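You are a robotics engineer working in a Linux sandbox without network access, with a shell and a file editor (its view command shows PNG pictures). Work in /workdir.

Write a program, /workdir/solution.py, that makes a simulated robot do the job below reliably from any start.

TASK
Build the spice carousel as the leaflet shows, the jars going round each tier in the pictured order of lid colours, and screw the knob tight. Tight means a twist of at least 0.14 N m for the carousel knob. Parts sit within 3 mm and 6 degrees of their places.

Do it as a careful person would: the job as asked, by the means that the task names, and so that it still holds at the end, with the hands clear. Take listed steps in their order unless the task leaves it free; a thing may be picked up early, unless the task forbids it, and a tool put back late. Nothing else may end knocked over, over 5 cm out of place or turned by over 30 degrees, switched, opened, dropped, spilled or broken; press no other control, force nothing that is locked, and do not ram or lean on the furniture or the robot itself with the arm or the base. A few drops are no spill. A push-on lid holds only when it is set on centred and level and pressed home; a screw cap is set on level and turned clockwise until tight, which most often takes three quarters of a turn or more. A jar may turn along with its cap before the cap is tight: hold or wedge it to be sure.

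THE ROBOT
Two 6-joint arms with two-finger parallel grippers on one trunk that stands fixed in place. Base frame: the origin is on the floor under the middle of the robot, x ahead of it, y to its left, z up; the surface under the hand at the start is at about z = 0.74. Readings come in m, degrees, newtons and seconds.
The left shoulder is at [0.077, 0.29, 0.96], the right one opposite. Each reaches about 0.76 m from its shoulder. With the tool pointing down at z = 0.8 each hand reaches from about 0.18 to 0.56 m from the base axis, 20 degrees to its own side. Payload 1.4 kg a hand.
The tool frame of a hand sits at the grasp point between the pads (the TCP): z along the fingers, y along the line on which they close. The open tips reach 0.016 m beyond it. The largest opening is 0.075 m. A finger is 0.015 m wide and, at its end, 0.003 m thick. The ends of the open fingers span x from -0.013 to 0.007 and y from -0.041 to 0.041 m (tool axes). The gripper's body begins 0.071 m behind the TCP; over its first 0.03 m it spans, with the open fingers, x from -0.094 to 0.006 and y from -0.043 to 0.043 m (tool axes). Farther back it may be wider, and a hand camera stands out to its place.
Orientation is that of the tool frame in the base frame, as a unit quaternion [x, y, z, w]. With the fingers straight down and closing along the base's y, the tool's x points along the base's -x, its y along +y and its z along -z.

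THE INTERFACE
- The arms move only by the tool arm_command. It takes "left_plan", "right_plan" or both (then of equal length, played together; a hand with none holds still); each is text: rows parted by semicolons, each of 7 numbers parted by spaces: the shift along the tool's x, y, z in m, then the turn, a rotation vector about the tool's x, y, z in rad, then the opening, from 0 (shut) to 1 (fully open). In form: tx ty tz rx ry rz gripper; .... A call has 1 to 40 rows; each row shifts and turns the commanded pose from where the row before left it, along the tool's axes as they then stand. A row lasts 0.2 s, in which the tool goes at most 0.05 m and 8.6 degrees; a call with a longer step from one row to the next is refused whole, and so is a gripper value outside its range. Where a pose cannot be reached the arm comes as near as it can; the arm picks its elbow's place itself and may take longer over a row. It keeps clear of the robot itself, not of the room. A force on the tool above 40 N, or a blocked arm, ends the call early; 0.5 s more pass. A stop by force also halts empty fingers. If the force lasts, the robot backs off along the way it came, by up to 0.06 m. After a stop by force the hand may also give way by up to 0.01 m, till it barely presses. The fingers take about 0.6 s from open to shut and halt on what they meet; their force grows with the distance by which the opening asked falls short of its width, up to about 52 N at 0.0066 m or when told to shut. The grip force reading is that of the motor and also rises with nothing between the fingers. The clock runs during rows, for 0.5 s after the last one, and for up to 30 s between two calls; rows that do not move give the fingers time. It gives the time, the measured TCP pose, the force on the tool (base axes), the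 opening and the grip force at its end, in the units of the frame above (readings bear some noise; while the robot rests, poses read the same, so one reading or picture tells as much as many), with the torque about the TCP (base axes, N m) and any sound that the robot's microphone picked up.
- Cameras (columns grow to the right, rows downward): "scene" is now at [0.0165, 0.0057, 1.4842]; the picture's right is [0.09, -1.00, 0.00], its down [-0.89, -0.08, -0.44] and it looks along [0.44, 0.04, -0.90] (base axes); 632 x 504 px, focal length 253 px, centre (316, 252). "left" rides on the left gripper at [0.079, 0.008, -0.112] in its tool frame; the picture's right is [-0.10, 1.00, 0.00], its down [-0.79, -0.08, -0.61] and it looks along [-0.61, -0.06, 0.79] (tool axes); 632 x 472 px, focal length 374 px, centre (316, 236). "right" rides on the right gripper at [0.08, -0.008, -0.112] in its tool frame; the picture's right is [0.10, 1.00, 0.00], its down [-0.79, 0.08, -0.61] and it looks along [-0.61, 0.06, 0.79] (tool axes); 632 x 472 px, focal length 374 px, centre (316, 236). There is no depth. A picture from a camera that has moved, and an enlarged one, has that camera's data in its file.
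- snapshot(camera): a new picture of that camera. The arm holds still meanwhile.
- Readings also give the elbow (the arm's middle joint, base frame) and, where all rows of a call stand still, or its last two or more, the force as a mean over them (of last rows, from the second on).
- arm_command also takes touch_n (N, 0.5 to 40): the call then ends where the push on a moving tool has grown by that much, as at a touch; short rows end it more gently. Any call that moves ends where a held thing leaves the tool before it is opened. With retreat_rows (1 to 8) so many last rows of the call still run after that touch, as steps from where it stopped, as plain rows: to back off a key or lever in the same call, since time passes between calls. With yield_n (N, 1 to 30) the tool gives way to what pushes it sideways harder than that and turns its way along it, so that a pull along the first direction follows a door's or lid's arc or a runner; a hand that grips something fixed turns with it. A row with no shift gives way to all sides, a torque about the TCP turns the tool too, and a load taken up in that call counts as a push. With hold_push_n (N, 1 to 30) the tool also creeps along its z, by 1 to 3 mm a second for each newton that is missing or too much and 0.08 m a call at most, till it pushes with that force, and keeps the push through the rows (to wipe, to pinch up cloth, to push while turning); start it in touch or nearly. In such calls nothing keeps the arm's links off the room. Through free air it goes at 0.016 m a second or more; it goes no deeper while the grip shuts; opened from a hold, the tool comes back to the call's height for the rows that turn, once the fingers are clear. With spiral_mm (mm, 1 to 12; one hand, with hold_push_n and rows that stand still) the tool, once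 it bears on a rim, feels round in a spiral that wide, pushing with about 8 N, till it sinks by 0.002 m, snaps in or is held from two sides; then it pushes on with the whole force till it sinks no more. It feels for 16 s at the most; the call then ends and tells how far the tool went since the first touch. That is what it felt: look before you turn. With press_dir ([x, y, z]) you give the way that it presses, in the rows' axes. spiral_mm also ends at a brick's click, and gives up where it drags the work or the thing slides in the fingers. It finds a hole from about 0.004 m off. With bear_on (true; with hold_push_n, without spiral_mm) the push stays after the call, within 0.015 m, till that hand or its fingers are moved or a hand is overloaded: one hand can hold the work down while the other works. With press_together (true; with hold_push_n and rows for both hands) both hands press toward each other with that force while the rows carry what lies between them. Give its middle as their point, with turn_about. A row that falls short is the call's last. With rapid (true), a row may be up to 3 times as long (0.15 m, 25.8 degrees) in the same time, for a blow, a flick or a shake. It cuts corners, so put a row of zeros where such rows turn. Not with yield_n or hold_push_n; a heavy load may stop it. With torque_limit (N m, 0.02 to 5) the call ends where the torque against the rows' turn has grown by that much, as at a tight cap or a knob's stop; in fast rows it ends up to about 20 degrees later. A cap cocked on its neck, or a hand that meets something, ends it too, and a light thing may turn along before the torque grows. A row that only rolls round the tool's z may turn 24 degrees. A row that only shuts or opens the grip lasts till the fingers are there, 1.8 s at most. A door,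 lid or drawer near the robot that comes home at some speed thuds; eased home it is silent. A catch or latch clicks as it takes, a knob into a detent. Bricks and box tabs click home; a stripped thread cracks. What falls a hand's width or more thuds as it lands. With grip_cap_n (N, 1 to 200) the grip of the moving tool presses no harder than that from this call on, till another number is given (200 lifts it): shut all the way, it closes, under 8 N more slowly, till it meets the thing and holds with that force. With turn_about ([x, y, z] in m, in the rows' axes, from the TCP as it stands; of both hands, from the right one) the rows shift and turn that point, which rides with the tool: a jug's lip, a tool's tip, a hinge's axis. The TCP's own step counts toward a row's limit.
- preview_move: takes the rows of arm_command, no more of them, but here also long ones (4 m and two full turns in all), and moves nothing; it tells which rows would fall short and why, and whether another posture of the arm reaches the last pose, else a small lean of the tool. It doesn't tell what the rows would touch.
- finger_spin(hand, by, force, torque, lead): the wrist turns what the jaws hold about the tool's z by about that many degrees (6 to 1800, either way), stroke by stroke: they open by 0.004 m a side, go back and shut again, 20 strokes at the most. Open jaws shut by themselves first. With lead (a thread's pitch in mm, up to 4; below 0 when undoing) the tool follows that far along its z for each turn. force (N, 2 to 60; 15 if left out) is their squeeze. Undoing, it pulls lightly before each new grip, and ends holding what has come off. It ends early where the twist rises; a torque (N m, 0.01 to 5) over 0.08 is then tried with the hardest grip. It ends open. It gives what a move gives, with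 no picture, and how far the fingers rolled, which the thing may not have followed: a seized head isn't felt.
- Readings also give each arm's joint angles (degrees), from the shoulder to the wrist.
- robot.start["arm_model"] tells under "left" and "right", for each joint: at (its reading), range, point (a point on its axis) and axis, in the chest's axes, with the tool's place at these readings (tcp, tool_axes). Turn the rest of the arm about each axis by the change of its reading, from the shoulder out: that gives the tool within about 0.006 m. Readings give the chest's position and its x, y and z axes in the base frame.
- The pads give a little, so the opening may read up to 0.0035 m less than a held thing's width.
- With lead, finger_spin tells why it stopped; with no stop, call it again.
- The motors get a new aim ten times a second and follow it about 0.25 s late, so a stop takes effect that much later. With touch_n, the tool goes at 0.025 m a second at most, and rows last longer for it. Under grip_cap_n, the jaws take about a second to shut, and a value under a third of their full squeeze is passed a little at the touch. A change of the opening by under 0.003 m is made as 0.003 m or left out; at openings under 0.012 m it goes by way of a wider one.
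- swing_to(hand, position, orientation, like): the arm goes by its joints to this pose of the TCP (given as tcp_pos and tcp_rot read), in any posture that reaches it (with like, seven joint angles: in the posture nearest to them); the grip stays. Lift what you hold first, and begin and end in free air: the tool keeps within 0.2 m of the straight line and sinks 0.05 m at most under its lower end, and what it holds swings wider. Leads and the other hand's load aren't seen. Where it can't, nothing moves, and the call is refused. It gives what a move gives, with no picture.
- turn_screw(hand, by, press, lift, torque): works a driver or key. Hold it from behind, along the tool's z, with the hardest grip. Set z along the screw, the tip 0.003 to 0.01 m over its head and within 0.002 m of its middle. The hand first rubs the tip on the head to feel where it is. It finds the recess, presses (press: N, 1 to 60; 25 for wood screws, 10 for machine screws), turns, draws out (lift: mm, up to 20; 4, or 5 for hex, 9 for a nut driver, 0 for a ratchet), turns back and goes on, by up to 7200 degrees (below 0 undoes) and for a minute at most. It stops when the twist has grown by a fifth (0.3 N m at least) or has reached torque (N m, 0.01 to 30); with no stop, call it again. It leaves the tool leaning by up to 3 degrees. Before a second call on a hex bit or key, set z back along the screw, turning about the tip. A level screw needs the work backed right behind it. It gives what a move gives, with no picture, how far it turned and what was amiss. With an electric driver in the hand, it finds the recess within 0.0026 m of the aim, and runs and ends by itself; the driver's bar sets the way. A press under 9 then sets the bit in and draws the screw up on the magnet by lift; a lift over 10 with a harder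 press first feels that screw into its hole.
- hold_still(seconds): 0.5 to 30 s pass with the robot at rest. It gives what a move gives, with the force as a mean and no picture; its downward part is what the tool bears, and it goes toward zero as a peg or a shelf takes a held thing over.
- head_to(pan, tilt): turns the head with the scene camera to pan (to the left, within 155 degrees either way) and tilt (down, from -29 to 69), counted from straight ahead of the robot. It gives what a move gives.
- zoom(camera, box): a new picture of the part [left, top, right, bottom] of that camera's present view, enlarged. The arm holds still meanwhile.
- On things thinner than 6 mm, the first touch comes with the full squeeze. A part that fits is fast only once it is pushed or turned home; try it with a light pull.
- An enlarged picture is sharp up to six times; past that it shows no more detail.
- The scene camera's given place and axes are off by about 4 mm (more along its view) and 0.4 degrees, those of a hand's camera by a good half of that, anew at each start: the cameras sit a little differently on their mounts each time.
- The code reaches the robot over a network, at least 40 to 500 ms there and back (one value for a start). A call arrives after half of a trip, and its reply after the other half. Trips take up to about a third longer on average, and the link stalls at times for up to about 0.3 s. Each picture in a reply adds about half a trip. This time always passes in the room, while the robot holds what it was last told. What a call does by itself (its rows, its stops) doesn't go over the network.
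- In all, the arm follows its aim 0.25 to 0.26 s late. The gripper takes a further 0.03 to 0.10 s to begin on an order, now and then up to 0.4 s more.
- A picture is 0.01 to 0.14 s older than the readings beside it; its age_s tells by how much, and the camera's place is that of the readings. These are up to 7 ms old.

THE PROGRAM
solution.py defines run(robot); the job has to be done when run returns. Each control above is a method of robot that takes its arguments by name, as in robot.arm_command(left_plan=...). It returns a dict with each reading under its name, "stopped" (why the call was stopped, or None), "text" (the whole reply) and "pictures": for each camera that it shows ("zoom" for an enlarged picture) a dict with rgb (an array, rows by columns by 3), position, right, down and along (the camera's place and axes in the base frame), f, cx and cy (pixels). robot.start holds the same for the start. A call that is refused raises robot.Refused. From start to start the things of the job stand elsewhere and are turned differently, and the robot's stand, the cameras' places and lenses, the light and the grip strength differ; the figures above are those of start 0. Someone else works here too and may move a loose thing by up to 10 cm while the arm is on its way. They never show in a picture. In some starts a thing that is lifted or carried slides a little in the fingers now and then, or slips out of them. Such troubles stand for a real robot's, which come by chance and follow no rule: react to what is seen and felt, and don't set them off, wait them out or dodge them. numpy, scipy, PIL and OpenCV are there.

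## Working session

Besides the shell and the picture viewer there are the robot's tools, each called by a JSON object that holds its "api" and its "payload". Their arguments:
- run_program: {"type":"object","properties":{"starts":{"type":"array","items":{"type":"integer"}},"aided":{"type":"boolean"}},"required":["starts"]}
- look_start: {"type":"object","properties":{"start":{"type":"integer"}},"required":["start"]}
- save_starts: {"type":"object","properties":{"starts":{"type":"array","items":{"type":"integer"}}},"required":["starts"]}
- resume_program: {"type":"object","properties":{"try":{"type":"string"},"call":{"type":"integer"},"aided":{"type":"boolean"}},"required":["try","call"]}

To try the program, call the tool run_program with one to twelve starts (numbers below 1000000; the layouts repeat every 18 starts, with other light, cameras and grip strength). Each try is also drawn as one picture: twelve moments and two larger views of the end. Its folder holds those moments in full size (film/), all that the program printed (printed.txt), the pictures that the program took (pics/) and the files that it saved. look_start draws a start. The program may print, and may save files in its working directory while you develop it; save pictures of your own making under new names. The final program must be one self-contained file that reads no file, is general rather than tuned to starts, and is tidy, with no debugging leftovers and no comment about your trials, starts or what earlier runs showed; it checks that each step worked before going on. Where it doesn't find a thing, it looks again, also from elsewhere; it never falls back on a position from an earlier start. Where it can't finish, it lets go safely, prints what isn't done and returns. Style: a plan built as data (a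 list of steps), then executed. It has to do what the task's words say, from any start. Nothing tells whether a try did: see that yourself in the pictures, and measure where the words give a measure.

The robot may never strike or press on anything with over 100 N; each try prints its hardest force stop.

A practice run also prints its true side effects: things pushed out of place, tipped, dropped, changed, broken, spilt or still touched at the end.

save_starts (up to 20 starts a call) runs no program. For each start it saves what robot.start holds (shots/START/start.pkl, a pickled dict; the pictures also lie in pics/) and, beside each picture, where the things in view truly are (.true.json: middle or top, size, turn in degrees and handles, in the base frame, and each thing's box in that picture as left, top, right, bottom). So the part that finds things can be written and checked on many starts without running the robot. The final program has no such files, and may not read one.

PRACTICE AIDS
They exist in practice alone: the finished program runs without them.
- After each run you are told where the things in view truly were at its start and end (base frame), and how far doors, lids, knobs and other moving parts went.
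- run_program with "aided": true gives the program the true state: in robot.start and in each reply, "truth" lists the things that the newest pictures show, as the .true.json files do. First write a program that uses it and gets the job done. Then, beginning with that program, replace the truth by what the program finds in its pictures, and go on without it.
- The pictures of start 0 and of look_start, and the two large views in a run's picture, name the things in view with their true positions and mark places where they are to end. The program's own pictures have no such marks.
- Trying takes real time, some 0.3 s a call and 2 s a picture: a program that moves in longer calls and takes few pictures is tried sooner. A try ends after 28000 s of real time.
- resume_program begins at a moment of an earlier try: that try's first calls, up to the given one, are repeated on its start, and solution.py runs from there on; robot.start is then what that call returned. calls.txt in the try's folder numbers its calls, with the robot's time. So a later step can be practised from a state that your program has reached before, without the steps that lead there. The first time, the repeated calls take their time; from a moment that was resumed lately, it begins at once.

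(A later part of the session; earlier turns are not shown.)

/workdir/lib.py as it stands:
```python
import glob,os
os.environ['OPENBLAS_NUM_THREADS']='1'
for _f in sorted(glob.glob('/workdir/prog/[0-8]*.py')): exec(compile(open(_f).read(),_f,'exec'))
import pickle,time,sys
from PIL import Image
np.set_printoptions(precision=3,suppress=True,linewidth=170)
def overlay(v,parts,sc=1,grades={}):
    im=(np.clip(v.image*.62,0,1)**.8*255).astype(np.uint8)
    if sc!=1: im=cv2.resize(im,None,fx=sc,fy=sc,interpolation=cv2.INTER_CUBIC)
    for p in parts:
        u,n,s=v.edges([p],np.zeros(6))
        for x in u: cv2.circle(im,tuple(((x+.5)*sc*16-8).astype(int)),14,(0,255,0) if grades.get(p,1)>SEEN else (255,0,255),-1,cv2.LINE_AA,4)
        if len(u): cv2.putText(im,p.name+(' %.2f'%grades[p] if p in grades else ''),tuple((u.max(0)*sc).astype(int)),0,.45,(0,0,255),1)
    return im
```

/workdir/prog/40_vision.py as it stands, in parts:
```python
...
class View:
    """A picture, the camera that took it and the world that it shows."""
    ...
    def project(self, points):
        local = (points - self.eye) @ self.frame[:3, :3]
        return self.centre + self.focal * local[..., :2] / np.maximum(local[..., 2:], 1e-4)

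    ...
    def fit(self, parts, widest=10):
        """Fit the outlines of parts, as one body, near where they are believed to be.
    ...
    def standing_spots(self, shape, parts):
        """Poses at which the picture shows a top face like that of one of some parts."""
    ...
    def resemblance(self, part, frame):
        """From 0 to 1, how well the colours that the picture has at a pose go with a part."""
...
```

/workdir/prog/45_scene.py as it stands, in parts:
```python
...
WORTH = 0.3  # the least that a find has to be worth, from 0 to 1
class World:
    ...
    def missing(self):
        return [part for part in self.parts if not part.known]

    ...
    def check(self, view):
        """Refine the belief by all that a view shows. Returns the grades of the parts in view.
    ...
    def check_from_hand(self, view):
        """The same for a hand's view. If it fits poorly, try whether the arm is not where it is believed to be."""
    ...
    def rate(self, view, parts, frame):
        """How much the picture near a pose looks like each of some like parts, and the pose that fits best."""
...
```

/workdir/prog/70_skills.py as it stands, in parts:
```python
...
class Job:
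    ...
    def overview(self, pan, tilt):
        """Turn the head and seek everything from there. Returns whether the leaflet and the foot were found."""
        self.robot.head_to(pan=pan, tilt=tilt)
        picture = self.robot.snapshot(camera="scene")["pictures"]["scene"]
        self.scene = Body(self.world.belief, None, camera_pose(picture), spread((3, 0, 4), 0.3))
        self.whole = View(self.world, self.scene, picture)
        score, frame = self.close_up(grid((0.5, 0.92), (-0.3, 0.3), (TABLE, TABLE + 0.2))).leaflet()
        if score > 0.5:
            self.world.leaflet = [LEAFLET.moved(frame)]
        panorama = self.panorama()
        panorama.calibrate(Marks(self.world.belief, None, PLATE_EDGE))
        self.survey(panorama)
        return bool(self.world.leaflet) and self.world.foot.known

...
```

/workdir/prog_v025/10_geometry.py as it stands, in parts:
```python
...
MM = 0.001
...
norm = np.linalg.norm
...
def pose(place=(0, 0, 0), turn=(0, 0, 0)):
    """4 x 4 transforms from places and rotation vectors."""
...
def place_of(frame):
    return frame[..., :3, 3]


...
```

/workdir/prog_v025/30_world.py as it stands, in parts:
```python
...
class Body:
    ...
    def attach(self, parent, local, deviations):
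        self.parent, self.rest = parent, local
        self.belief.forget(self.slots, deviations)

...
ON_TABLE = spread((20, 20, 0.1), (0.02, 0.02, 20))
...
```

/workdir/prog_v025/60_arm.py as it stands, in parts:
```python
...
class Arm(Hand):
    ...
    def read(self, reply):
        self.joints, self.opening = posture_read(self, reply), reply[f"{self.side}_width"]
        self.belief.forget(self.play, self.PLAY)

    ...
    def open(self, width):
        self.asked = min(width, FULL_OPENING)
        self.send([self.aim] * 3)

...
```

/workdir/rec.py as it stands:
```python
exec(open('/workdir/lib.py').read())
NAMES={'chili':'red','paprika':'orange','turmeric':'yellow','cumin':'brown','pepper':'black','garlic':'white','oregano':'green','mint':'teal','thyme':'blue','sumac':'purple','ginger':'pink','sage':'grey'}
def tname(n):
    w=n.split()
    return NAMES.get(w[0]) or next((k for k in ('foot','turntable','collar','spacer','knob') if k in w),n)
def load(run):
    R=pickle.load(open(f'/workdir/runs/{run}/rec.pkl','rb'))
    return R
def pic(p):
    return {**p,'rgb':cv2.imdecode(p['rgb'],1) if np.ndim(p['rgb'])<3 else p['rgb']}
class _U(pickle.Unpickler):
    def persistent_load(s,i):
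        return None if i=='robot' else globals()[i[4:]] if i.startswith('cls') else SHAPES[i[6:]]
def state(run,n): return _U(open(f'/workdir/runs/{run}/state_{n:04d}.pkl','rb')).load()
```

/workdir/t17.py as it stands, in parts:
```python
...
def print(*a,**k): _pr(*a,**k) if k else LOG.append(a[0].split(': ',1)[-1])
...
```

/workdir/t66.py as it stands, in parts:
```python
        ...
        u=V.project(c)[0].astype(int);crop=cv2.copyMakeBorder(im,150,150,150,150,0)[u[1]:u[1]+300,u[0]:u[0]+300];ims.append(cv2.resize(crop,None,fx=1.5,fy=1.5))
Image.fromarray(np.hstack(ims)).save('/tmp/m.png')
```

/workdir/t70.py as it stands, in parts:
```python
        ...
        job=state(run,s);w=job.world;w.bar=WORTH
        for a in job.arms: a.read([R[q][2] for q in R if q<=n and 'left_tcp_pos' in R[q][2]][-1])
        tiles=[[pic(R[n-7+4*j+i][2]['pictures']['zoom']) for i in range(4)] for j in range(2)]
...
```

{"api": "run_program", "payload": {"starts": [88,89,90,91,92,93,94,95,96,97,98,99], "aided": true}}

```text
start 88: the program ran to its end; ended at 1490 s after 740 calls; force stops 0; side effects: none; picture: runs/026_start88/film.png
truly, at the start (base frame, m): carousel foot middle [0.419, -0.069, 0.834], turned -180.0 degrees; jar turntable middle [0.472, 0.414, 0.76], turned 167.0 degrees; brass collar middle [0.243, 0.138, 0.746], turned -118.0 degrees; jar turntable middle [0.476, -0.469, 0.76], turned -12.0 degrees; brass collar middle [0.268, -0.09, 0.746], turned -130.0 degrees; spacer tube middle [0.473, 0.167, 0.765], turned -178.0 degrees; chili jar middle [0.576, 0.255, 0.774], turned -24.0 degrees; paprika jar middle [0.519, -0.21, 0.774], turned 91.0 degrees; turmeric jar middle [0.373, 0.053, 0.774], turned -116.0 degrees; cumin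 jar middle [0.278, -0.214, 0.774], turned -83.0 degrees; pepper jar middle [0.375, -0.286, 0.774], turned -158.0 degrees; garlic jar middle [0.567, 0.023, 0.774], turned 59.0 degrees; oregano jar middle [0.27, -0.342, 0.774], turned -62.0 degrees; mint jar middle [0.428, 0.249, 0.774], turned -132.0 degrees; thyme jar middle [0.443, -0.247, 0.774], turned -88.0 degrees; sumac jar middle [0.407, 0.164, 0.774], turned 4.0 degrees
truly, at the end (base frame, m): jar turntable middle [0.419, -0.069, 0.88], turned 97.0 degrees; brass collar middle [0.419, -0.069, 0.906], turned -176.0 degrees; jar turntable middle [0.419, -0.068, 0.79], turned 40.0 degrees; paprika jar middle [0.382, -0.024, 0.809], turned -179.0 degrees; turmeric jar middle [0.364, -0.079, 0.809], turned -88.0 degrees; cumin jar middle [0.4, -0.121, 0.809], turned -112.0 degrees; oregano jar middle [0.454, -0.115, 0.899], turned -32.0 degrees; mint jar middle [0.477, -0.063, 0.899], turned -138.0 degrees; thyme jar middle [0.442, -0.016, 0.899], turned -47.0 degrees; sumac jar middle [0.386, -0.024, 0.899], turned -65.0 degrees; ginger jar middle [0.363, -0.076, 0.899], turned 44.0 degrees; sage jar middle [0.397, -0.121, 0.899], turned 147.0 degrees; carousel knob middle [0.419, -0.069, 0.942], turned -142.0 degrees
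thread collar: the right arm was stopped: stopped in row 8 (right hand): the held thing left the tool; the commanded pose is now the measured one
load brown: FORCED DROP of brown from 42 mm
load brown: the right arm was stopped: stopped in row 7 (right hand): the held thing left the tool; the commanded pose is now the measured one
load green: FORCED DROP of green from 70 mm
The carousel is built and its knob is tight.
calls 740 t 1487.8 cpu 136

start 89: the program ran to its end; ended at 1467 s after 716 calls; force stops 0; side effects: none; picture: runs/026_start89/film.png
truly, at the start (base frame, m): carousel foot middle [0.349, 0.002, 0.834], turned -88.0 degrees; jar turntable middle [0.312, 0.401, 0.76], turned 14.0 degrees; brass collar middle [0.198, -0.24, 0.746], turned -44.0 degrees; jar turntable middle [0.426, -0.442, 0.76], turned 79.0 degrees; brass collar middle [0.227, 0.035, 0.746], turned 83.0 degrees; spacer tube middle [0.479, 0.008, 0.765], turned -14.0 degrees; chili jar middle [0.285, 0.219, 0.774], turned -95.0 degrees; paprika jar middle [0.511, -0.142, 0.774], turned -65.0 degrees; turmeric jar middle [0.206, 0.137, 0.774], turned -38.0 degrees; cumin jar middle [0.329, -0.153, 0.774], turned -11.0 degrees; pepper jar middle [0.487, -0.264, 0.774], turned 120.0 degrees; garlic jar middle [0.394, 0.149, 0.774], turned 23.0 degrees; oregano jar middle [0.21, -0.059, 0.774], turned -149.0 degrees; mint jar middle [0.393, 0.233, 0.774], turned 91.0 degrees; thyme jar middle [0.408, -0.175, 0.774], turned 1.0 degrees; sumac jar middle [0.504, 0.092, 0.774], turned -4.0 degrees
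truly, at the end (base frame, m): jar turntable middle [0.348, 0.003, 0.79], turned -81.0 degrees; brass collar middle [0.349, 0.002, 0.906], turned -96.0 degrees; jar turntable middle [0.349, 0.002, 0.88], turned 148.0 degrees; paprika jar middle [0.312, 0.048, 0.809], turned 16.0 degrees; turmeric jar middle [0.292, -0.005, 0.809], turned 122.0 degrees; cumin jar middle [0.328, -0.05, 0.809], turned -2.0 degrees; oregano jar middle [0.32, -0.046, 0.899], turned 122.0 degrees; mint jar middle [0.376, -0.049, 0.899], turned 22.0 degrees; thyme jar middle [0.406, -0.001, 0.899], turned -31.0 degrees; sumac jar middle [0.38, 0.051, 0.899], turned 45.0 degrees; ginger jar middle [0.323, 0.051, 0.899], turned -88.0 degrees; sage jar middle [0.293, 0.005, 0.899], turned -56.0 degrees; carousel knob middle [0.349, 0.002, 0.942], turned -65.0 degrees
load black: FORCED DROP of black from 58 mm
load yellow: FORCED DROP of yellow from 44 mm
thread knob: FORCED DROP of knob from 54 mm
The carousel is built and its knob is tight.
calls 716 t 1464.2 cpu 152

start 90: the program ran to its end; ended at 1590 s after 760 calls; force stops 0; side effects: none; picture: runs/026_start90/film.png
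truly, at the start (base frame, m): carousel foot middle [0.38, -0.02, 0.834], turned -90.0 degrees; jar turntable middle [0.374, 0.418, 0.76], turned 56.0 degrees; brass collar middle [0.242, 0.02, 0.746], turned 66.0 degrees; jar turntable middle [0.371, -0.383, 0.76], turned -89.0 degrees; brass collar middle [0.329, -0.216, 0.746], turned -115.0 degrees; spacer tube middle [0.307, -0.131, 0.765], turned 77.0 degrees; chili jar middle [0.462, 0.107, 0.774], turned -83.0 degrees; paprika jar middle [0.402, -0.195, 0.774], turned -13.0 degrees; turmeric jar middle [0.203, 0.199, 0.774], turned -167.0 degrees; cumin jar middle [0.252, -0.238, 0.774], turned 90.0 degrees; pepper jar middle [0.549, -0.243, 0.774], turned 37.0 degrees; garlic jar middle [0.387, 0.234, 0.774], turned -83.0 degrees; oregano jar middle [0.5, -0.166, 0.774], turned 14.0 degrees; mint jar middle [0.528, 0.042, 0.774], turned -103.0 degrees; thyme jar middle [0.542, -0.022, 0.774], turned -164.0 degrees; sumac jar middle [0.308, 0.185, 0.774], turned 95.0 degrees
truly, at the end (base frame, m): jar turntable middle [0.38, -0.02, 0.88], turned 0.0 degrees; jar turntable middle [0.38, -0.02, 0.79], turned -31.0 degrees; brass collar middle [0.38, -0.02, 0.906], turned -104.0 degrees; chili jar middle [0.352, 0.03, 0.809], turned -110.0 degrees; paprika jar middle [0.323, -0.018, 0.809], turned 107.0 degrees; turmeric jar middle [0.349, -0.07, 0.809], turned 53.0 degrees; oregano jar middle [0.382, -0.076, 0.899], turned 64.0 degrees; mint jar middle [0.43, -0.049, 0.899], turned -73.0 degrees; thyme jar middle [0.43, 0.009, 0.899], turned 146.0 degrees; sumac jar middle [0.381, 0.036, 0.899], turned 34.0 degrees; ginger jar middle [0.332, 0.007, 0.899], turned 173.0 degrees; sage jar middle [0.332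, -0.049, 0.899], turned 134.0 degrees; carousel knob middle [0.38, -0.02, 0.942], turned 121.0 degrees
load yellow: FORCED DROP of yellow from 68 mm
thread spacer: FORCED DROP of spacer from 73 mm
load purple: FORCED DROP of purple from 44 mm
load teal: FORCED DROP of teal from 41 mm
load green: FORCED DROP of green from 76 mm
The carousel is built and its knob is tight.
calls 760 t 1588.0 cpu 176

start 91: the program ran to its end; ended at 1557 s after 734 calls; force stops 0; side effects: none; picture: runs/026_start91/film.png
truly, at the start (base frame, m): carousel foot middle [0.348, -0.006, 0.834], turned -93.0 degrees; jar turntable middle [0.468, 0.435, 0.76], turned -74.0 degrees; brass collar middle [0.268, 0.201, 0.746], turned -71.0 degrees; jar turntable middle [0.394, -0.387, 0.76], turned -69.0 degrees; brass collar middle [0.266, 0.13, 0.746], turned -100.0 degrees; spacer tube middle [0.358, 0.169, 0.765], turned 48.0 degrees; chili jar middle [0.195, 0.031, 0.774], turned -75.0 degrees; paprika jar middle [0.487, -0.053, 0.774], turned 133.0 degrees; turmeric jar middle [0.518, 0.111, 0.774], turned 148.0 degrees; cumin jar middle [0.392, -0.128, 0.774], turned 96.0 degrees; pepper jar middle [0.211, -0.061, 0.774], turned -158.0 degrees; garlic jar middle [0.223, 0.271, 0.774], turned 21.0 degrees; oregano jar middle [0.296, -0.146, 0.774], turned -93.0 degrees; mint jar middle [0.366, 0.252, 0.774], turned -8.0 degrees; thyme jar middle [0.301, -0.225, 0.774], turned -7.0 degrees; sumac jar middle [0.296, 0.413, 0.774], turned -140.0 degrees
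truly, at the end (base frame, m): jar turntable middle [0.349, -0.006, 0.88], turned -110.0 degrees; brass collar middle [0.349, -0.007, 0.906], turned -36.0 degrees; jar turntable middle [0.348, -0.007, 0.79], turned -11.0 degrees; chili jar middle [0.294, -0.027, 0.809], turned 125.0 degrees; paprika jar middle [0.338, -0.062, 0.809], turned 92.0 degrees; garlic jar middle [0.304, 0.029, 0.809], turned -154.0 degrees; oregano jar middle [0.36, -0.063, 0.899], turned -122.0 degrees; mint jar middle [0.403, -0.026, 0.899], turned -38.0 degrees; thyme jar middle [0.394, 0.031, 0.899], turned -24.0 degrees; sumac jar middle [0.34, 0.05, 0.899], turned 59.0 degrees; ginger jar middle [0.295, 0.012, 0.899], turned -13.0 degrees; sage jar middle [0.306, -0.042, 0.899], turned 50.0 degrees; carousel knob middle [0.348, -0.006, 0.942], turned 63.0 degrees
load yellow: FORCED DROP of yellow from 75 mm
thread turntable: FORCED DROP of turntable from 67 mm
thread collar: FORCED DROP of collar from 66 mm
thread knob: FORCED DROP of knob from 57 mm
The carousel is built and its knob is tight.
calls 734 t 1554.1 cpu 155

start 92: the program ran to its end; ended at 1707 s after 805 calls; force stops 0; side effects: none; picture: runs/026_start92/film.png
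truly, at the start (base frame, m): carousel foot middle [0.514, -0.059, 0.834], turned -92.0 degrees; jar turntable middle [0.651, 0.358, 0.76], turned -13.0 degrees; brass collar middle [0.406, -0.31, 0.746], turned 32.0 degrees; jar turntable middle [0.632, -0.516, 0.76], turned 55.0 degrees; brass collar middle [0.383, -0.078, 0.746], turned 76.0 degrees; spacer tube middle [0.523, -0.185, 0.765], turned -114.0 degrees; chili jar middle [0.692, 0.194, 0.774], turned 152.0 degrees; paprika jar middle [0.644, -0.039, 0.774], turned 26.0 degrees; turmeric jar middle [0.337, 0.09, 0.774], turned 30.0 degrees; cumin jar middle [0.536, -0.25, 0.774], turned 160.0 degrees; pepper jar middle [0.661, -0.165, 0.774], turned -48.0 degrees; garlic jar middle [0.458, 0.203, 0.774], turned -99.0 degrees; oregano jar middle [0.494, -0.332, 0.774], turned -105.0 degrees; mint jar middle [0.612, 0.096, 0.774], turned -49.0 degrees; thyme jar middle [0.415, -0.435, 0.774], turned 50.0 degrees; sumac jar middle [0.445, 0.091, 0.774], turned -126.0 degrees
truly, at the end (base frame, m): carousel foot middle [0.514, -0.059, 0.834], turned -92.0 degrees; jar turntable middle [0.513, -0.059, 0.79], turned -30.0 degrees; brass collar middle [0.513, -0.059, 0.906], turned 142.0 degrees; jar turntable middle [0.513, -0.059, 0.88], turned 178.0 degrees; chili jar middle [0.485, -0.01, 0.809], turned 104.0 degrees; paprika jar middle [0.457, -0.059, 0.809], turned -52.0 degrees; turmeric jar middle [0.486, -0.108, 0.809], turned -8.0 degrees; oregano jar middle [0.565, -0.032, 0.899], turned -73.0 degrees; mint jar middle [0.516, -0.003, 0.899], turned -99.0 degrees; thyme jar middle [0.464, -0.029, 0.899], turned -130.0 degrees; sumac jar middle [0.464, -0.086, 0.899], turned -102.0 degrees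; ginger jar middle [0.512, -0.114, 0.899], turned 157.0 degrees; sage jar middle [0.561, -0.088, 0.899], turned 143.0 degrees; carousel knob middle [0.514, -0.059, 0.942], turned 170.0 degrees
thread turntable: FORCED DROP of turntable from 57 mm
load orange: FORCED DROP of orange from 52 mm
load grey: FORCED DROP of grey from 56 mm
load blue: FORCED DROP of blue from 44 mm
The carousel is built and its knob is tight.
calls 805 t 1702.8 cpu 144

start 93: the program ran to its end; ended at 1612 s after 713 calls; force stops 0; side effects: none; picture: runs/026_start93/film.png
truly, at the start (base frame, m): carousel foot middle [0.416, -0.057, 0.834], turned -90.0 degrees; jar turntable middle [0.514, 0.294, 0.76], turned -14.0 degrees; brass collar middle [0.298, -0.117, 0.746], turned 46.0 degrees; jar turntable middle [0.458, -0.449, 0.76], turned 0.0 degrees; brass collar middle [0.229, 0.017, 0.746], turned -22.0 degrees; spacer tube middle [0.394, 0.061, 0.765], turned 110.0 degrees; chili jar middle [0.451, 0.086, 0.774], turned -69.0 degrees; paprika jar middle [0.501, -0.192, 0.774], turned 94.0 degrees; turmeric jar middle [0.238, 0.095, 0.774], turned -32.0 degrees; cumin jar middle [0.292, -0.411, 0.774], turned -45.0 degrees; pepper jar middle [0.489, -0.281, 0.774], turned -174.0 degrees; garlic jar middle [0.35, 0.139, 0.774], turned 168.0 degrees; oregano jar middle [0.35, -0.323, 0.774], turned -88.0 degrees; mint jar middle [0.573, 0.027, 0.774], turned 89.0 degrees; thyme jar middle [0.556, -0.085, 0.774], turned -13.0 degrees; sumac jar middle [0.385, -0.184, 0.774], turned -85.0 degrees
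truly, at the end (base frame, m): jar turntable middle [0.416, -0.057, 0.79], turned -23.0 degrees; jar turntable middle [0.417, -0.058, 0.88], turned 52.0 degrees; brass collar middle [0.417, -0.058, 0.906], turned -77.0 degrees; paprika jar middle [0.382, -0.01, 0.809], turned 173.0 degrees; turmeric jar middle [0.358, -0.064, 0.809], turned 77.0 degrees; cumin jar middle [0.394, -0.11, 0.809], turned 82.0 degrees; oregano jar middle [0.409, -0.113, 0.899], turned 34.0 degrees; mint jar middle [0.462, -0.092, 0.899], turned 89.0 degrees; thyme jar middle [0.471, -0.035, 0.899], turned -73.0 degrees; sumac jar middle [0.425, -0.001, 0.899], turned -84.0 degrees; ginger jar middle [0.373, -0.023, 0.899], turned 176.0 degrees; sage jar middle [0.365, -0.078, 0.899], turned -46.0 degrees; carousel knob middle [0.416, -0.057, 0.942], turned 170.0 degrees
thread turntable: FORCED DROP of turntable from 52 mm
load brown: the brown part has been moved
load red: FORCED DROP of red from 41 mm
The carousel is built and its knob is tight.
calls 713 t 1608.2 cpu 152

start 94: the program ran to its end; ended at 1709 s after 721 calls; force stops 0; side effects: none; picture: runs/026_start94/film.png
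truly, at the start (base frame, m): carousel foot middle [0.43, -0.02, 0.834], turned -90.0 degrees; jar turntable middle [0.438, 0.395, 0.76], turned -72.0 degrees; brass collar middle [0.401, 0.166, 0.746], turned -120.0 degrees; jar turntable middle [0.465, -0.432, 0.76], turned 26.0 degrees; brass collar middle [0.325, -0.198, 0.746], turned -50.0 degrees; spacer tube middle [0.326, -0.079, 0.765], turned -2.0 degrees; chili jar middle [0.28, 0.203, 0.774], turned -103.0 degrees; paprika jar middle [0.563, -0.168, 0.774], turned -149.0 degrees; turmeric jar middle [0.396, 0.236, 0.774], turned -172.0 degrees; cumin jar middle [0.292, 0.132, 0.774], turned 94.0 degrees; pepper jar middle [0.575, -0.265, 0.774], turned 13.0 degrees; garlic jar middle [0.285, 0.303, 0.774], turned 157.0 degrees; oregano jar middle [0.45, -0.189, 0.774], turned -72.0 degrees; mint jar middle [0.637, 0.226, 0.774], turned 77.0 degrees; thyme jar middle [0.567, -0.088, 0.774], turned -145.0 degrees; sumac jar middle [0.572, -0.01, 0.774], turned -147.0 degrees
truly, at the end (base frame, m): carousel foot middle [0.43, -0.02, 0.834], turned -90.0 degrees; jar turntable middle [0.431, -0.02, 0.88], turned -132.0 degrees; brass collar middle [0.431, -0.02, 0.906], turned -127.0 degrees; jar turntable middle [0.43, -0.021, 0.79], turned 77.0 degrees; chili jar middle [0.391, -0.062, 0.809], turned 147.0 degrees; pepper jar middle [0.414, 0.035, 0.809], turned 99.0 degrees; garlic jar middle [0.375, -0.009, 0.809], turned -154.0 degrees; oregano jar middle [0.42, -0.076, 0.899], turned -30.0 degrees; mint jar middle [0.474, -0.06, 0.899], turned 56.0 degrees; thyme jar middle [0.485, -0.002, 0.899], turned -176.0 degrees; sumac jar middle [0.444, 0.036, 0.899], turned -159.0 degrees; ginger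 jar middle [0.389, 0.017, 0.899], turned -178.0 degrees; sage jar middle [0.377, -0.038, 0.899], turned -39.0 degrees; carousel knob middle [0.43, -0.02, 0.942], turned 138.0 degrees
thread collar: the left arm was stopped: stopped in row 6 (left hand): the held thing left the tool; the commanded pose is now the measured one
thread collar: the collar part has been moved
load orange: FORCED DROP of orange from 67 mm
load blue: FORCED DROP of blue from 50 mm
The carousel is built and its knob is tight.
calls 721 t 1703.3 cpu 138

start 95: the program ran to its end; ended at 1750 s after 836 calls; force stops 0; side effects: none; picture: runs/026_start95/film.png
truly, at the start (base frame, m): carousel foot middle [0.416, 0.042, 0.834], turned -94.0 degrees; jar turntable middle [0.43, 0.39, 0.76], turned -90.0 degrees; brass collar middle [0.269, 0.121, 0.746], turned -101.0 degrees; jar turntable middle [0.397, -0.421, 0.76], turned 146.0 degrees; brass collar middle [0.376, 0.177, 0.746], turned 70.0 degrees; spacer tube middle [0.27, 0.302, 0.765], turned -108.0 degrees; chili jar middle [0.294, 0.387, 0.774], turned -166.0 degrees; paprika jar middle [0.521, -0.116, 0.774], turned -142.0 degrees; turmeric jar middle [0.416, -0.11, 0.774], turned -176.0 degrees; cumin jar middle [0.511, -0.199, 0.774], turned 129.0 degrees; pepper jar middle [0.577, -0.308, 0.774], turned 95.0 degrees; garlic jar middle [0.588, 0.237, 0.774], turned 60.0 degrees; oregano jar middle [0.259, -0.214, 0.774], turned -27.0 degrees; mint jar middle [0.453, 0.206, 0.774], turned -1.0 degrees; thyme jar middle [0.261, 0.047, 0.774], turned -10.0 degrees; sumac jar middle [0.286, 0.244, 0.774], turned -11.0 degrees
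truly, at the end (base frame, m): jar turntable middle [0.416, 0.043, 0.79], turned -151.0 degrees; brass collar middle [0.417, 0.043, 0.906], turned -42.0 degrees; jar turntable middle [0.417, 0.043, 0.88], turned -155.0 degrees; chili jar middle [0.388, 0.093, 0.809], turned 44.0 degrees; paprika jar middle [0.359, 0.043, 0.809], turned 161.0 degrees; turmeric jar middle [0.387, -0.005, 0.809], turned 61.0 degrees; oregano jar middle [0.44, -0.008, 0.899], turned -157.0 degrees; mint jar middle [0.474, 0.036, 0.899], turned -21.0 degrees; thyme jar middle [0.451, 0.089, 0.899], turned 112.0 degrees; sumac jar middle [0.393, 0.093, 0.899], turned -41.0 degrees; ginger jar middle [0.361, 0.047, 0.899], turned -128.0 degrees; sage jar middle [0.385, -0.003, 0.899], turned -27.0 degrees; carousel knob middle [0.416, 0.042, 0.942], turned 155.0 degrees
thread collar: the left arm was stopped: stopped in row 6 (left hand): the held thing left the tool; the commanded pose is now the measured one
load white: the white part has been moved
load yellow: FORCED DROP of yellow from 60 mm
load yellow: the right arm was stopped: stopped in row 6 (right hand): the held thing left the tool; the commanded pose is now the measured one
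load yellow: the right arm was stopped: stopped in row 7 (right hand): the held thing left the tool; the commanded pose is now the measured one
load orange: FORCED DROP of orange from 75 mm
thread knob: FORCED DROP of knob from 71 mm
load green: the right arm was stopped: stopped in row 8 (right hand): the held thing left the tool; the commanded pose is now the measured one
The carousel is built and its knob is tight.
calls 836 t 1747.0 cpu 195

start 96: the program ran to its end; ended at 1438 s after 665 calls; force stops 0; side effects: none; picture: runs/026_start96/film.png
truly, at the start (base frame, m): carousel foot middle [0.38, 0.03, 0.834], turned -90.0 degrees; jar turntable middle [0.493, 0.411, 0.76], turned 178.0 degrees; brass collar middle [0.432, 0.229, 0.746], turned 176.0 degrees; jar turntable middle [0.422, -0.379, 0.76], turned -153.0 degrees; brass collar middle [0.195, -0.265, 0.746], turned -38.0 degrees; spacer tube middle [0.337, -0.095, 0.765], turned 137.0 degrees; chili jar middle [0.361, 0.247, 0.774], turned -80.0 degrees; paprika jar middle [0.249, 0.016, 0.774], turned 40.0 degrees; turmeric jar middle [0.324, 0.43, 0.774], turned -117.0 degrees; cumin jar middle [0.295, -0.182, 0.774], turned -162.0 degrees; pepper jar middle [0.245, -0.067, 0.774], turned 94.0 degrees; garlic jar middle [0.359, 0.324, 0.774], turned 130.0 degrees; oregano jar middle [0.194, -0.172, 0.774], turned 115.0 degrees; mint jar middle [0.459, 0.161, 0.774], turned -174.0 degrees; thyme jar middle [0.516, 0.011, 0.774], turned -159.0 degrees; sumac jar middle [0.189, 0.228, 0.774], turned 157.0 degrees
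truly, at the end (base frame, m): jar turntable middle [0.38, 0.03, 0.79], turned 122.0 degrees; jar turntable middle [0.381, 0.03, 0.88], turned -92.0 degrees; brass collar middle [0.381, 0.03, 0.906], turned 119.0 degrees; paprika jar middle [0.33, 0.057, 0.809], turned 80.0 degrees; turmeric jar middle [0.331, -0.001, 0.809], turned -168.0 degrees; oregano jar middle [0.408, -0.021, 0.899], turned 33.0 degrees; mint jar middle [0.438, 0.028, 0.899], turned -144.0 degrees; thyme jar middle [0.41, 0.078, 0.899], turned -161.0 degrees; sumac jar middle [0.354, 0.081, 0.899], turned -123.0 degrees; ginger jar middle [0.323, 0.031, 0.899], turned -116.0 degrees; sage jar middle [0.351, -0.019, 0.899], turned 19.0 degrees; carousel knob middle [0.38, 0.03, 0.942], turned -179.0 degrees
load orange: FORCED DROP of orange from 65 mm
thread knob: FORCED DROP of knob from 59 mm
load teal: FORCED DROP of teal from 75 mm
The carousel is built and its knob is tight.
calls 665 t 1434.3 cpu 140

start 97: the program ran to its end; ended at 2050 s after 892 calls; force stops 0; side effects: none; picture: runs/026_start97/film.png
truly, at the start (base frame, m): carousel foot middle [0.48, 0.03, 0.834], turned -90.0 degrees; jar turntable middle [0.499, 0.446, 0.76], turned 92.0 degrees; brass collar middle [0.563, 0.198, 0.746], turned 49.0 degrees; jar turntable middle [0.526, -0.362, 0.76], turned 79.0 degrees; brass collar middle [0.404, 0.152, 0.746], turned -171.0 degrees; spacer tube middle [0.344, 0.272, 0.765], turned -142.0 degrees; chili jar middle [0.439, 0.28, 0.774], turned -4.0 degrees; paprika jar middle [0.451, -0.189, 0.774], turned -111.0 degrees; turmeric jar middle [0.426, 0.217, 0.774], turned -169.0 degrees; cumin jar middle [0.607, -0.051, 0.774], turned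 1.0 degrees; pepper jar middle [0.328, -0.1, 0.774], turned 32.0 degrees; garlic jar middle [0.493, 0.166, 0.774], turned -7.0 degrees; oregano jar middle [0.291, -0.251, 0.774], turned -61.0 degrees; mint jar middle [0.689, 0.249, 0.774], turned 59.0 degrees; thyme jar middle [0.564, -0.153, 0.774], turned -157.0 degrees; sumac jar middle [0.321, 0.152, 0.774], turned 81.0 degrees
truly, at the end (base frame, m): carousel foot middle [0.48, 0.03, 0.834], turned -90.0 degrees; jar turntable middle [0.48, 0.03, 0.88], turned 83.0 degrees; brass collar middle [0.48, 0.03, 0.906], turned 82.0 degrees; jar turntable middle [0.479, 0.03, 0.79], turned 170.0 degrees; chili jar middle [0.437, 0.066, 0.809], turned -33.0 degrees; paprika jar middle [0.427, 0.011, 0.809], turned -160.0 degrees; turmeric jar middle [0.47, -0.025, 0.809], turned 171.0 degrees; oregano jar middle [0.538, 0.023, 0.899], turned -11.0 degrees; mint jar middle [0.515, 0.074, 0.899], turned -30.0 degrees; thyme jar middle [0.457, 0.083, 0.899], turned 126.0 degrees; sumac jar middle [0.424, 0.036, 0.899], turned 149.0 degrees; ginger jar middle [0.446, -0.014, 0.899], turned 130.0 degrees; sage jar middle [0.502, -0.021, 0.899], turned -67.0 degrees; carousel knob middle [0.48, 0.03, 0.942], turned 108.0 degrees
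thread collar: FORCED DROP of collar from 56 mm
thread turntable: FORCED DROP of turntable from 72 mm
load red: FORCED DROP of red from 69 mm
thread turntable: FORCED DROP of turntable from 57 mm
thread collar: FORCED DROP of collar from 41 mm
load blue: FORCED DROP of blue from 62 mm
The carousel is built and its knob is tight.
calls 892 t 2043.3 cpu 159

start 98: the program ran to its end; ended at 1660 s after 774 calls; force stops 0; side effects: none; picture: runs/026_start98/film.png
truly, at the start (base frame, m): carousel foot middle [0.524, 0.028, 0.834], turned -85.0 degrees; jar turntable middle [0.455, 0.476, 0.76], turned 99.0 degrees; brass collar middle [0.441, 0.257, 0.746], turned -3.0 degrees; jar turntable middle [0.594, -0.31, 0.76], turned -18.0 degrees; brass collar middle [0.271, 0.051, 0.746], turned -68.0 degrees; spacer tube middle [0.402, -0.1, 0.765], turned -65.0 degrees; chili jar middle [0.379, 0.141, 0.774], turned 161.0 degrees; paprika jar middle [0.309, -0.053, 0.774], turned -88.0 degrees; turmeric jar middle [0.458, 0.195, 0.774], turned -157.0 degrees; cumin jar middle [0.314, -0.138, 0.774], turned -11.0 degrees; pepper jar middle [0.62, -0.123, 0.774], turned 115.0 degrees; garlic jar middle [0.482, 0.315, 0.774], turned 103.0 degrees; oregano jar middle [0.394, -0.196, 0.774], turned 94.0 degrees; mint jar middle [0.296, 0.226, 0.774], turned -14.0 degrees; thyme jar middle [0.319, -0.329, 0.774], turned -86.0 degrees; sumac jar middle [0.543, 0.308, 0.774], turned -177.0 degrees
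truly, at the end (base frame, m): carousel foot middle [0.524, 0.028, 0.834], turned -85.0 degrees; jar turntable middle [0.524, 0.028, 0.88], turned -99.0 degrees; jar turntable middle [0.525, 0.028, 0.79], turned 30.0 degrees; brass collar middle [0.524, 0.028, 0.906], turned -168.0 degrees; chili jar middle [0.496, 0.076, 0.809], turned 104.0 degrees; paprika jar middle [0.467, 0.029, 0.809], turned -67.0 degrees; turmeric jar middle [0.497, -0.022, 0.809], turned -94.0 degrees; oregano jar middle [0.56, 0.072, 0.899], turned 103.0 degrees; mint jar middle [0.504, 0.082, 0.899], turned 57.0 degrees; thyme jar middle [0.468, 0.035, 0.899], turned -24.0 degrees; sumac jar middle [0.49, -0.017, 0.899], turned -107.0 degrees; ginger jar middle [0.544, -0.025, 0.899], turned -156.0 degrees; sage jar middle [0.58, 0.02, 0.899], turned 158.0 degrees; carousel knob middle [0.524, 0.028, 0.942], turned 179.0 degrees
thread collar: things around the collar part have been moved
load brown: FORCED DROP of brown from 67 mm
thread spacer: FORCED DROP of spacer from 77 mm
The carousel is built and its knob is tight.
calls 774 t 1656.8 cpu 154

start 99: the program ran to its end; ended at 1703 s after 844 calls; force stops 0; side effects: none; picture: runs/026_start99/film.png
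truly, at the start (base frame, m): carousel foot middle [0.377, -0.076, 0.834], turned -90.0 degrees; jar turntable middle [0.379, 0.358, 0.76], turned -83.0 degrees; brass collar middle [0.184, 0.061, 0.746], turned 37.0 degrees; jar turntable middle [0.383, -0.432, 0.76], turned 4.0 degrees; brass collar middle [0.323, -0.189, 0.746], turned -97.0 degrees; spacer tube middle [0.488, 0.038, 0.765], turned 76.0 degrees; chili jar middle [0.331, 0.127, 0.774], turned 5.0 degrees; paprika jar middle [0.249, -0.192, 0.774], turned 71.0 degrees; turmeric jar middle [0.346, 0.054, 0.774], turned -66.0 degrees; cumin jar middle [0.532, -0.229, 0.774], turned 19.0 degrees; pepper jar middle [0.298, -0.276, 0.774], turned 42.0 degrees; garlic jar middle [0.518, -0.089, 0.774], turned -158.0 degrees; oregano jar middle [0.229, -0.422, 0.774], turned -140.0 degrees; mint jar middle [0.204, -0.014, 0.774], turned -141.0 degrees; thyme jar middle [0.385, -0.234, 0.774], turned 174.0 degrees; sumac jar middle [0.261, 0.134, 0.774], turned 86.0 degrees
truly, at the end (base frame, m): jar turntable middle [0.377, -0.076, 0.88], turned -143.0 degrees; brass collar middle [0.377, -0.076, 0.906], turned -179.0 degrees; jar turntable middle [0.376, -0.075, 0.79], turned 68.0 degrees; chili jar middle [0.368, -0.019, 0.809], turned 74.0 degrees; paprika jar middle [0.323, -0.054, 0.809], turned 151.0 degrees; turmeric jar middle [0.333, -0.111, 0.809], turned -115.0 degrees; oregano jar middle [0.355, -0.127, 0.899], turned 152.0 degrees; mint jar middle [0.412, -0.122, 0.899], turned 149.0 degrees; thyme jar middle [0.434, -0.069, 0.899], turned 173.0 degrees; sumac jar middle [0.4, -0.022, 0.899], turned 49.0 degrees; ginger jar middle [0.343, -0.031, 0.899], turned -75.0 degrees; sage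 jar middle [0.322, -0.083, 0.899], turned -161.0 degrees; carousel knob middle [0.377, -0.075, 0.942], turned -152.0 degrees
take_stock parts: not found: collar
inspect lower tier: not found: collar
inspect lower tier: not found: collar
thread collar: the fingers did not close on the collar part
thread collar: a pose is out of reach
thread collar: FORCED DROP of collar from 72 mm
load blue: FORCED DROP of blue from 64 mm
The carousel is built and its knob is tight.
calls 844 t 1700.2 cpu 171
```

```bash
cd /workdir && cp -r prog prog_v026 && grep -n "search found\|PRINT\|=== state\|choice collar" runs/026_start99/dev.txt | cut -c1-170 | head -70
```

```text
11:#15 search found [('foot', [377.0, -73.0], ''), ('collar', [323.0, -187.0], ''), ('turntable', [382.0, -429.0], ''), ('white', [518.0, -87.0], ''), ('black', [297.0, -
17:#18 search found [] missing ['collar']
23:#21 search found [] missing ['collar']
32:#26 search found [] missing ['collar']
38:#29 search found [] missing ['collar']
39:=== state at call 29 ('take_stock', 'parts') t=63 cpu=18
45:#39 search found [] missing ['collar']
51:#42 search found [] missing ['collar']
57:#45 search found [] missing ['collar']
63:#48 search found [] missing ['collar']
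69:#51 search found [] missing ['collar']
75:#54 search found [] missing ['collar']
84:#59 search found [] missing ['collar']
90:#62 search found [] missing ['collar']
96:#65 search found [] missing ['collar']
102:#68 search found [] missing ['collar']
108:#71 search found [] missing ['collar']
109:PRINT take_stock parts: not found: collar
115:#81 search found [] missing ['collar']
121:#84 search found [('collar', [194.0, 63.0], 'lying')] missing []
122:=== state at call 84 ('make_room', 'carousel') t=158 cpu=29
123:=== state at call 84 ('thread', 'collar') t=158 cpu=34
124:   choice collar right cost 0.09 tilt 15 head -20 lift 90 slant 0 at [ 322.44 -186.87  740.  ]
174:=== state at call 111 ('thread', 'turntable') t=217 cpu=38
222:=== state at call 136 ('load', 'white') t=263 cpu=41
274:=== state at call 164 ('load', 'black') t=311 cpu=46
316:=== state at call 186 ('load', 'brown') t=351 cpu=50
358:=== state at call 208 ('load', 'yellow') t=390 cpu=54
400:=== state at call 230 ('load', 'orange') t=432 cpu=60
442:=== state at call 252 ('load', 'red') t=472 cpu=65
484:=== state at call 274 ('inspect', 'lower tier') t=517 cpu=72
490:#284 search found [] missing ['collar']
496:#287 search found [] missing ['collar']
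502:#290 search found [] missing ['collar']
508:#293 search found [] missing ['collar']
514:#296 search found [] missing ['collar']
520:#299 search found [] missing ['collar']
529:#304 search found [] missing ['collar']
535:#307 search found [] missing ['collar']
541:#310 search found [] missing ['collar']
547:#313 search found [] missing ['collar']
553:#316 search found [] missing ['collar']
554:PRINT inspect lower tier: not found: collar
560:#326 search found [] missing ['collar']
566:#329 search found [] missing ['collar']
572:#332 search found [] missing ['collar']
578:#335 search found [] missing ['collar']
584:#338 search found [] missing ['collar']
590:#341 search found [] missing ['collar']
599:#346 search found [] missing ['collar']
605:#349 search found [] missing ['collar']
611:#352 search found [] missing ['collar']
617:#355 search found [] missing ['collar']
623:#358 search found [] missing ['collar']
624:PRINT inspect lower tier: not found: collar
630:#368 search found [('collar', [181.0, 66.0], 'lying')] missing []
643:=== state at call 374 ('thread', 'spacer') t=678 cpu=96
705:=== state at call 407 ('thread', 'turntable') t=743 cpu=101
760:=== state at call 436 ('thread', 'collar') t=796 cpu=105
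761:   choice collar left cost 2.71 tilt -5 head 11 lift 90 slant 0 at [181.34  66.36 753.8 ]
800:PRINT thread collar: the fingers did not close on the collar part
803:   choice collar left cost 2.94 tilt -5 head 11 lift 90 slant 0 at [181.34  66.36 753.8 ]
845:PRINT thread collar: a pose is out of reach
870:   choice collar left cost 0.10 tilt -10 head 20 lift 90 slant 0 at [377.71 230.12 753.8 ]
888:PRINT thread collar: FORCED DROP of collar from 72 mm
897:#517 search found [('collar', [395.0, 223.0], 'lying')] missing []
898:   choice collar left cost 0.07 tilt 40 head -58 lift 90 slant 0 at [395.18 222.57 753.8 ]
938:=== state at call 538 ('thread', 'knob') t=970 cpu=119
989:=== state at call 565 ('tighten', 'knob') t=1020 cpu=122
1171:=== state at call 679 ('load', 'grey') t=1396 cpu=130
```

```bash
cd /workdir && cat > t71.py <<'E'
exec(open('rec.py').read())
run=sys.argv[1];R=load(run);D={n:(name,k,r) for n,name,k,r in R};at=np.array([[.184,.061,.746]]);ims=[]
s=int(sys.argv[2])
for n in map(int,sys.argv[3:]):
    job=state(run,s);w=job.world;w.bar=WORTH
    for b in job.arms: b.read([x for m,nm,_,x in R if m<=n and 'left_tcp_pos' in x][-1])
    if D[n][0]=='zoom':
        tiles=[[pic(D[n-7+4*j+i][2]['pictures']['zoom']) for i in range(4)] for j in range(2)]
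        v=View(w,job.scene,{**tiles[0][0],'rgb':np.vstack([np.hstack([t['rgb'] for t in row]) for row in tiles])});w.check(v)
    else:
        side=D[n][1]['camera'];a=[a for a in job.arms if a.side==side][0]
        v=View(w,a.camera,pic(D[n][2]['pictures'][side]));w.check_from_hand(v)
    p=w.missing()[0];u=v.project(at)[0].astype(int)
    sp=[f for f in v.standing_spots(p.shape,[p]) if norm(place_of(f)[:2]-at[0,:2])<.02]
    p.attach(None,pose(at[0]-6*MM*Z),ON_TABLE);fit=v.fit([p],widest=4*MM*v.focal/norm(at[0]-v.eye))
    print(n,u,'spots',[place_of(f)[:2] for f in sp],fit and 'g%.2f n%d res%.2f'%(fit.grade,fit.count,v.resemblance(p,fit.frame)),w.rate(v,[p],pose(at[0]-6*MM*Z))[0])
    if (u>-40).all() and (u<np.array(v.image.shape[1::-1])+40).all():
        if fit: p.rest=fit.frame
        im=overlay(v,[p]);crop=cv2.copyMakeBorder(im,100,100,100,100,0)[u[1]+40:u[1]+160,u[0]+40:u[0]+160];crop=cv2.resize(crop,None,fx=2.5,fy=2.5);cv2.putText(crop,str(n),(5,20),0,.6,(255,0,0),2);ims.append(crop)
Image.fromarray(np.hstack(ims)).save('/tmp/m.png')
E
python t71.py 026_start99 29 39 42 45 48 51 54 59 62 65 68 71 84
```

```text
Traceback (most recent call last):
  File "/workdir/t71.py", line 5, in <module>
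    job=state(run,s);w=job.world;w.bar=WORTH
  File "<string>", line 14, in state
AttributeError: Can't get attribute 'Refused' on <module '__main__' from '/workdir/t71.py'>
```

```bash
cd /workdir && echo "class Refused(Exception): pass" >> rec.py && python t71.py 026_start99 29 39 42 45 48 51 54 59 62 65 68 71 84
```

```text
39 [1155  837] spots [] None [0.]
42 [309 153] spots [array([0.186, 0.064])] g0.95 n29 res0.29 [0.156]
45 [303 350] spots [array([0.186, 0.066])] g1.00 n13 res0.00 [0.]
48 [ 125 -497] spots [] None [0.]
51 [ -11 -472] spots [] None [0.]
54 [ -966 -1218] spots [] None [0.]
59 [232 205] spots [array([0.188, 0.062])] g1.00 n20 res0.07 [0.038]
62 [298 415] spots [] None [0.]
65 [ 636 -232] spots [] None [0.]
68 [1017 -873] spots [] None [0.]
71 [1797 -941] spots [] None [0.]
84 [315 160] spots [array([0.186, 0.064])] g0.97 n29 res0.39 [0.224]
```

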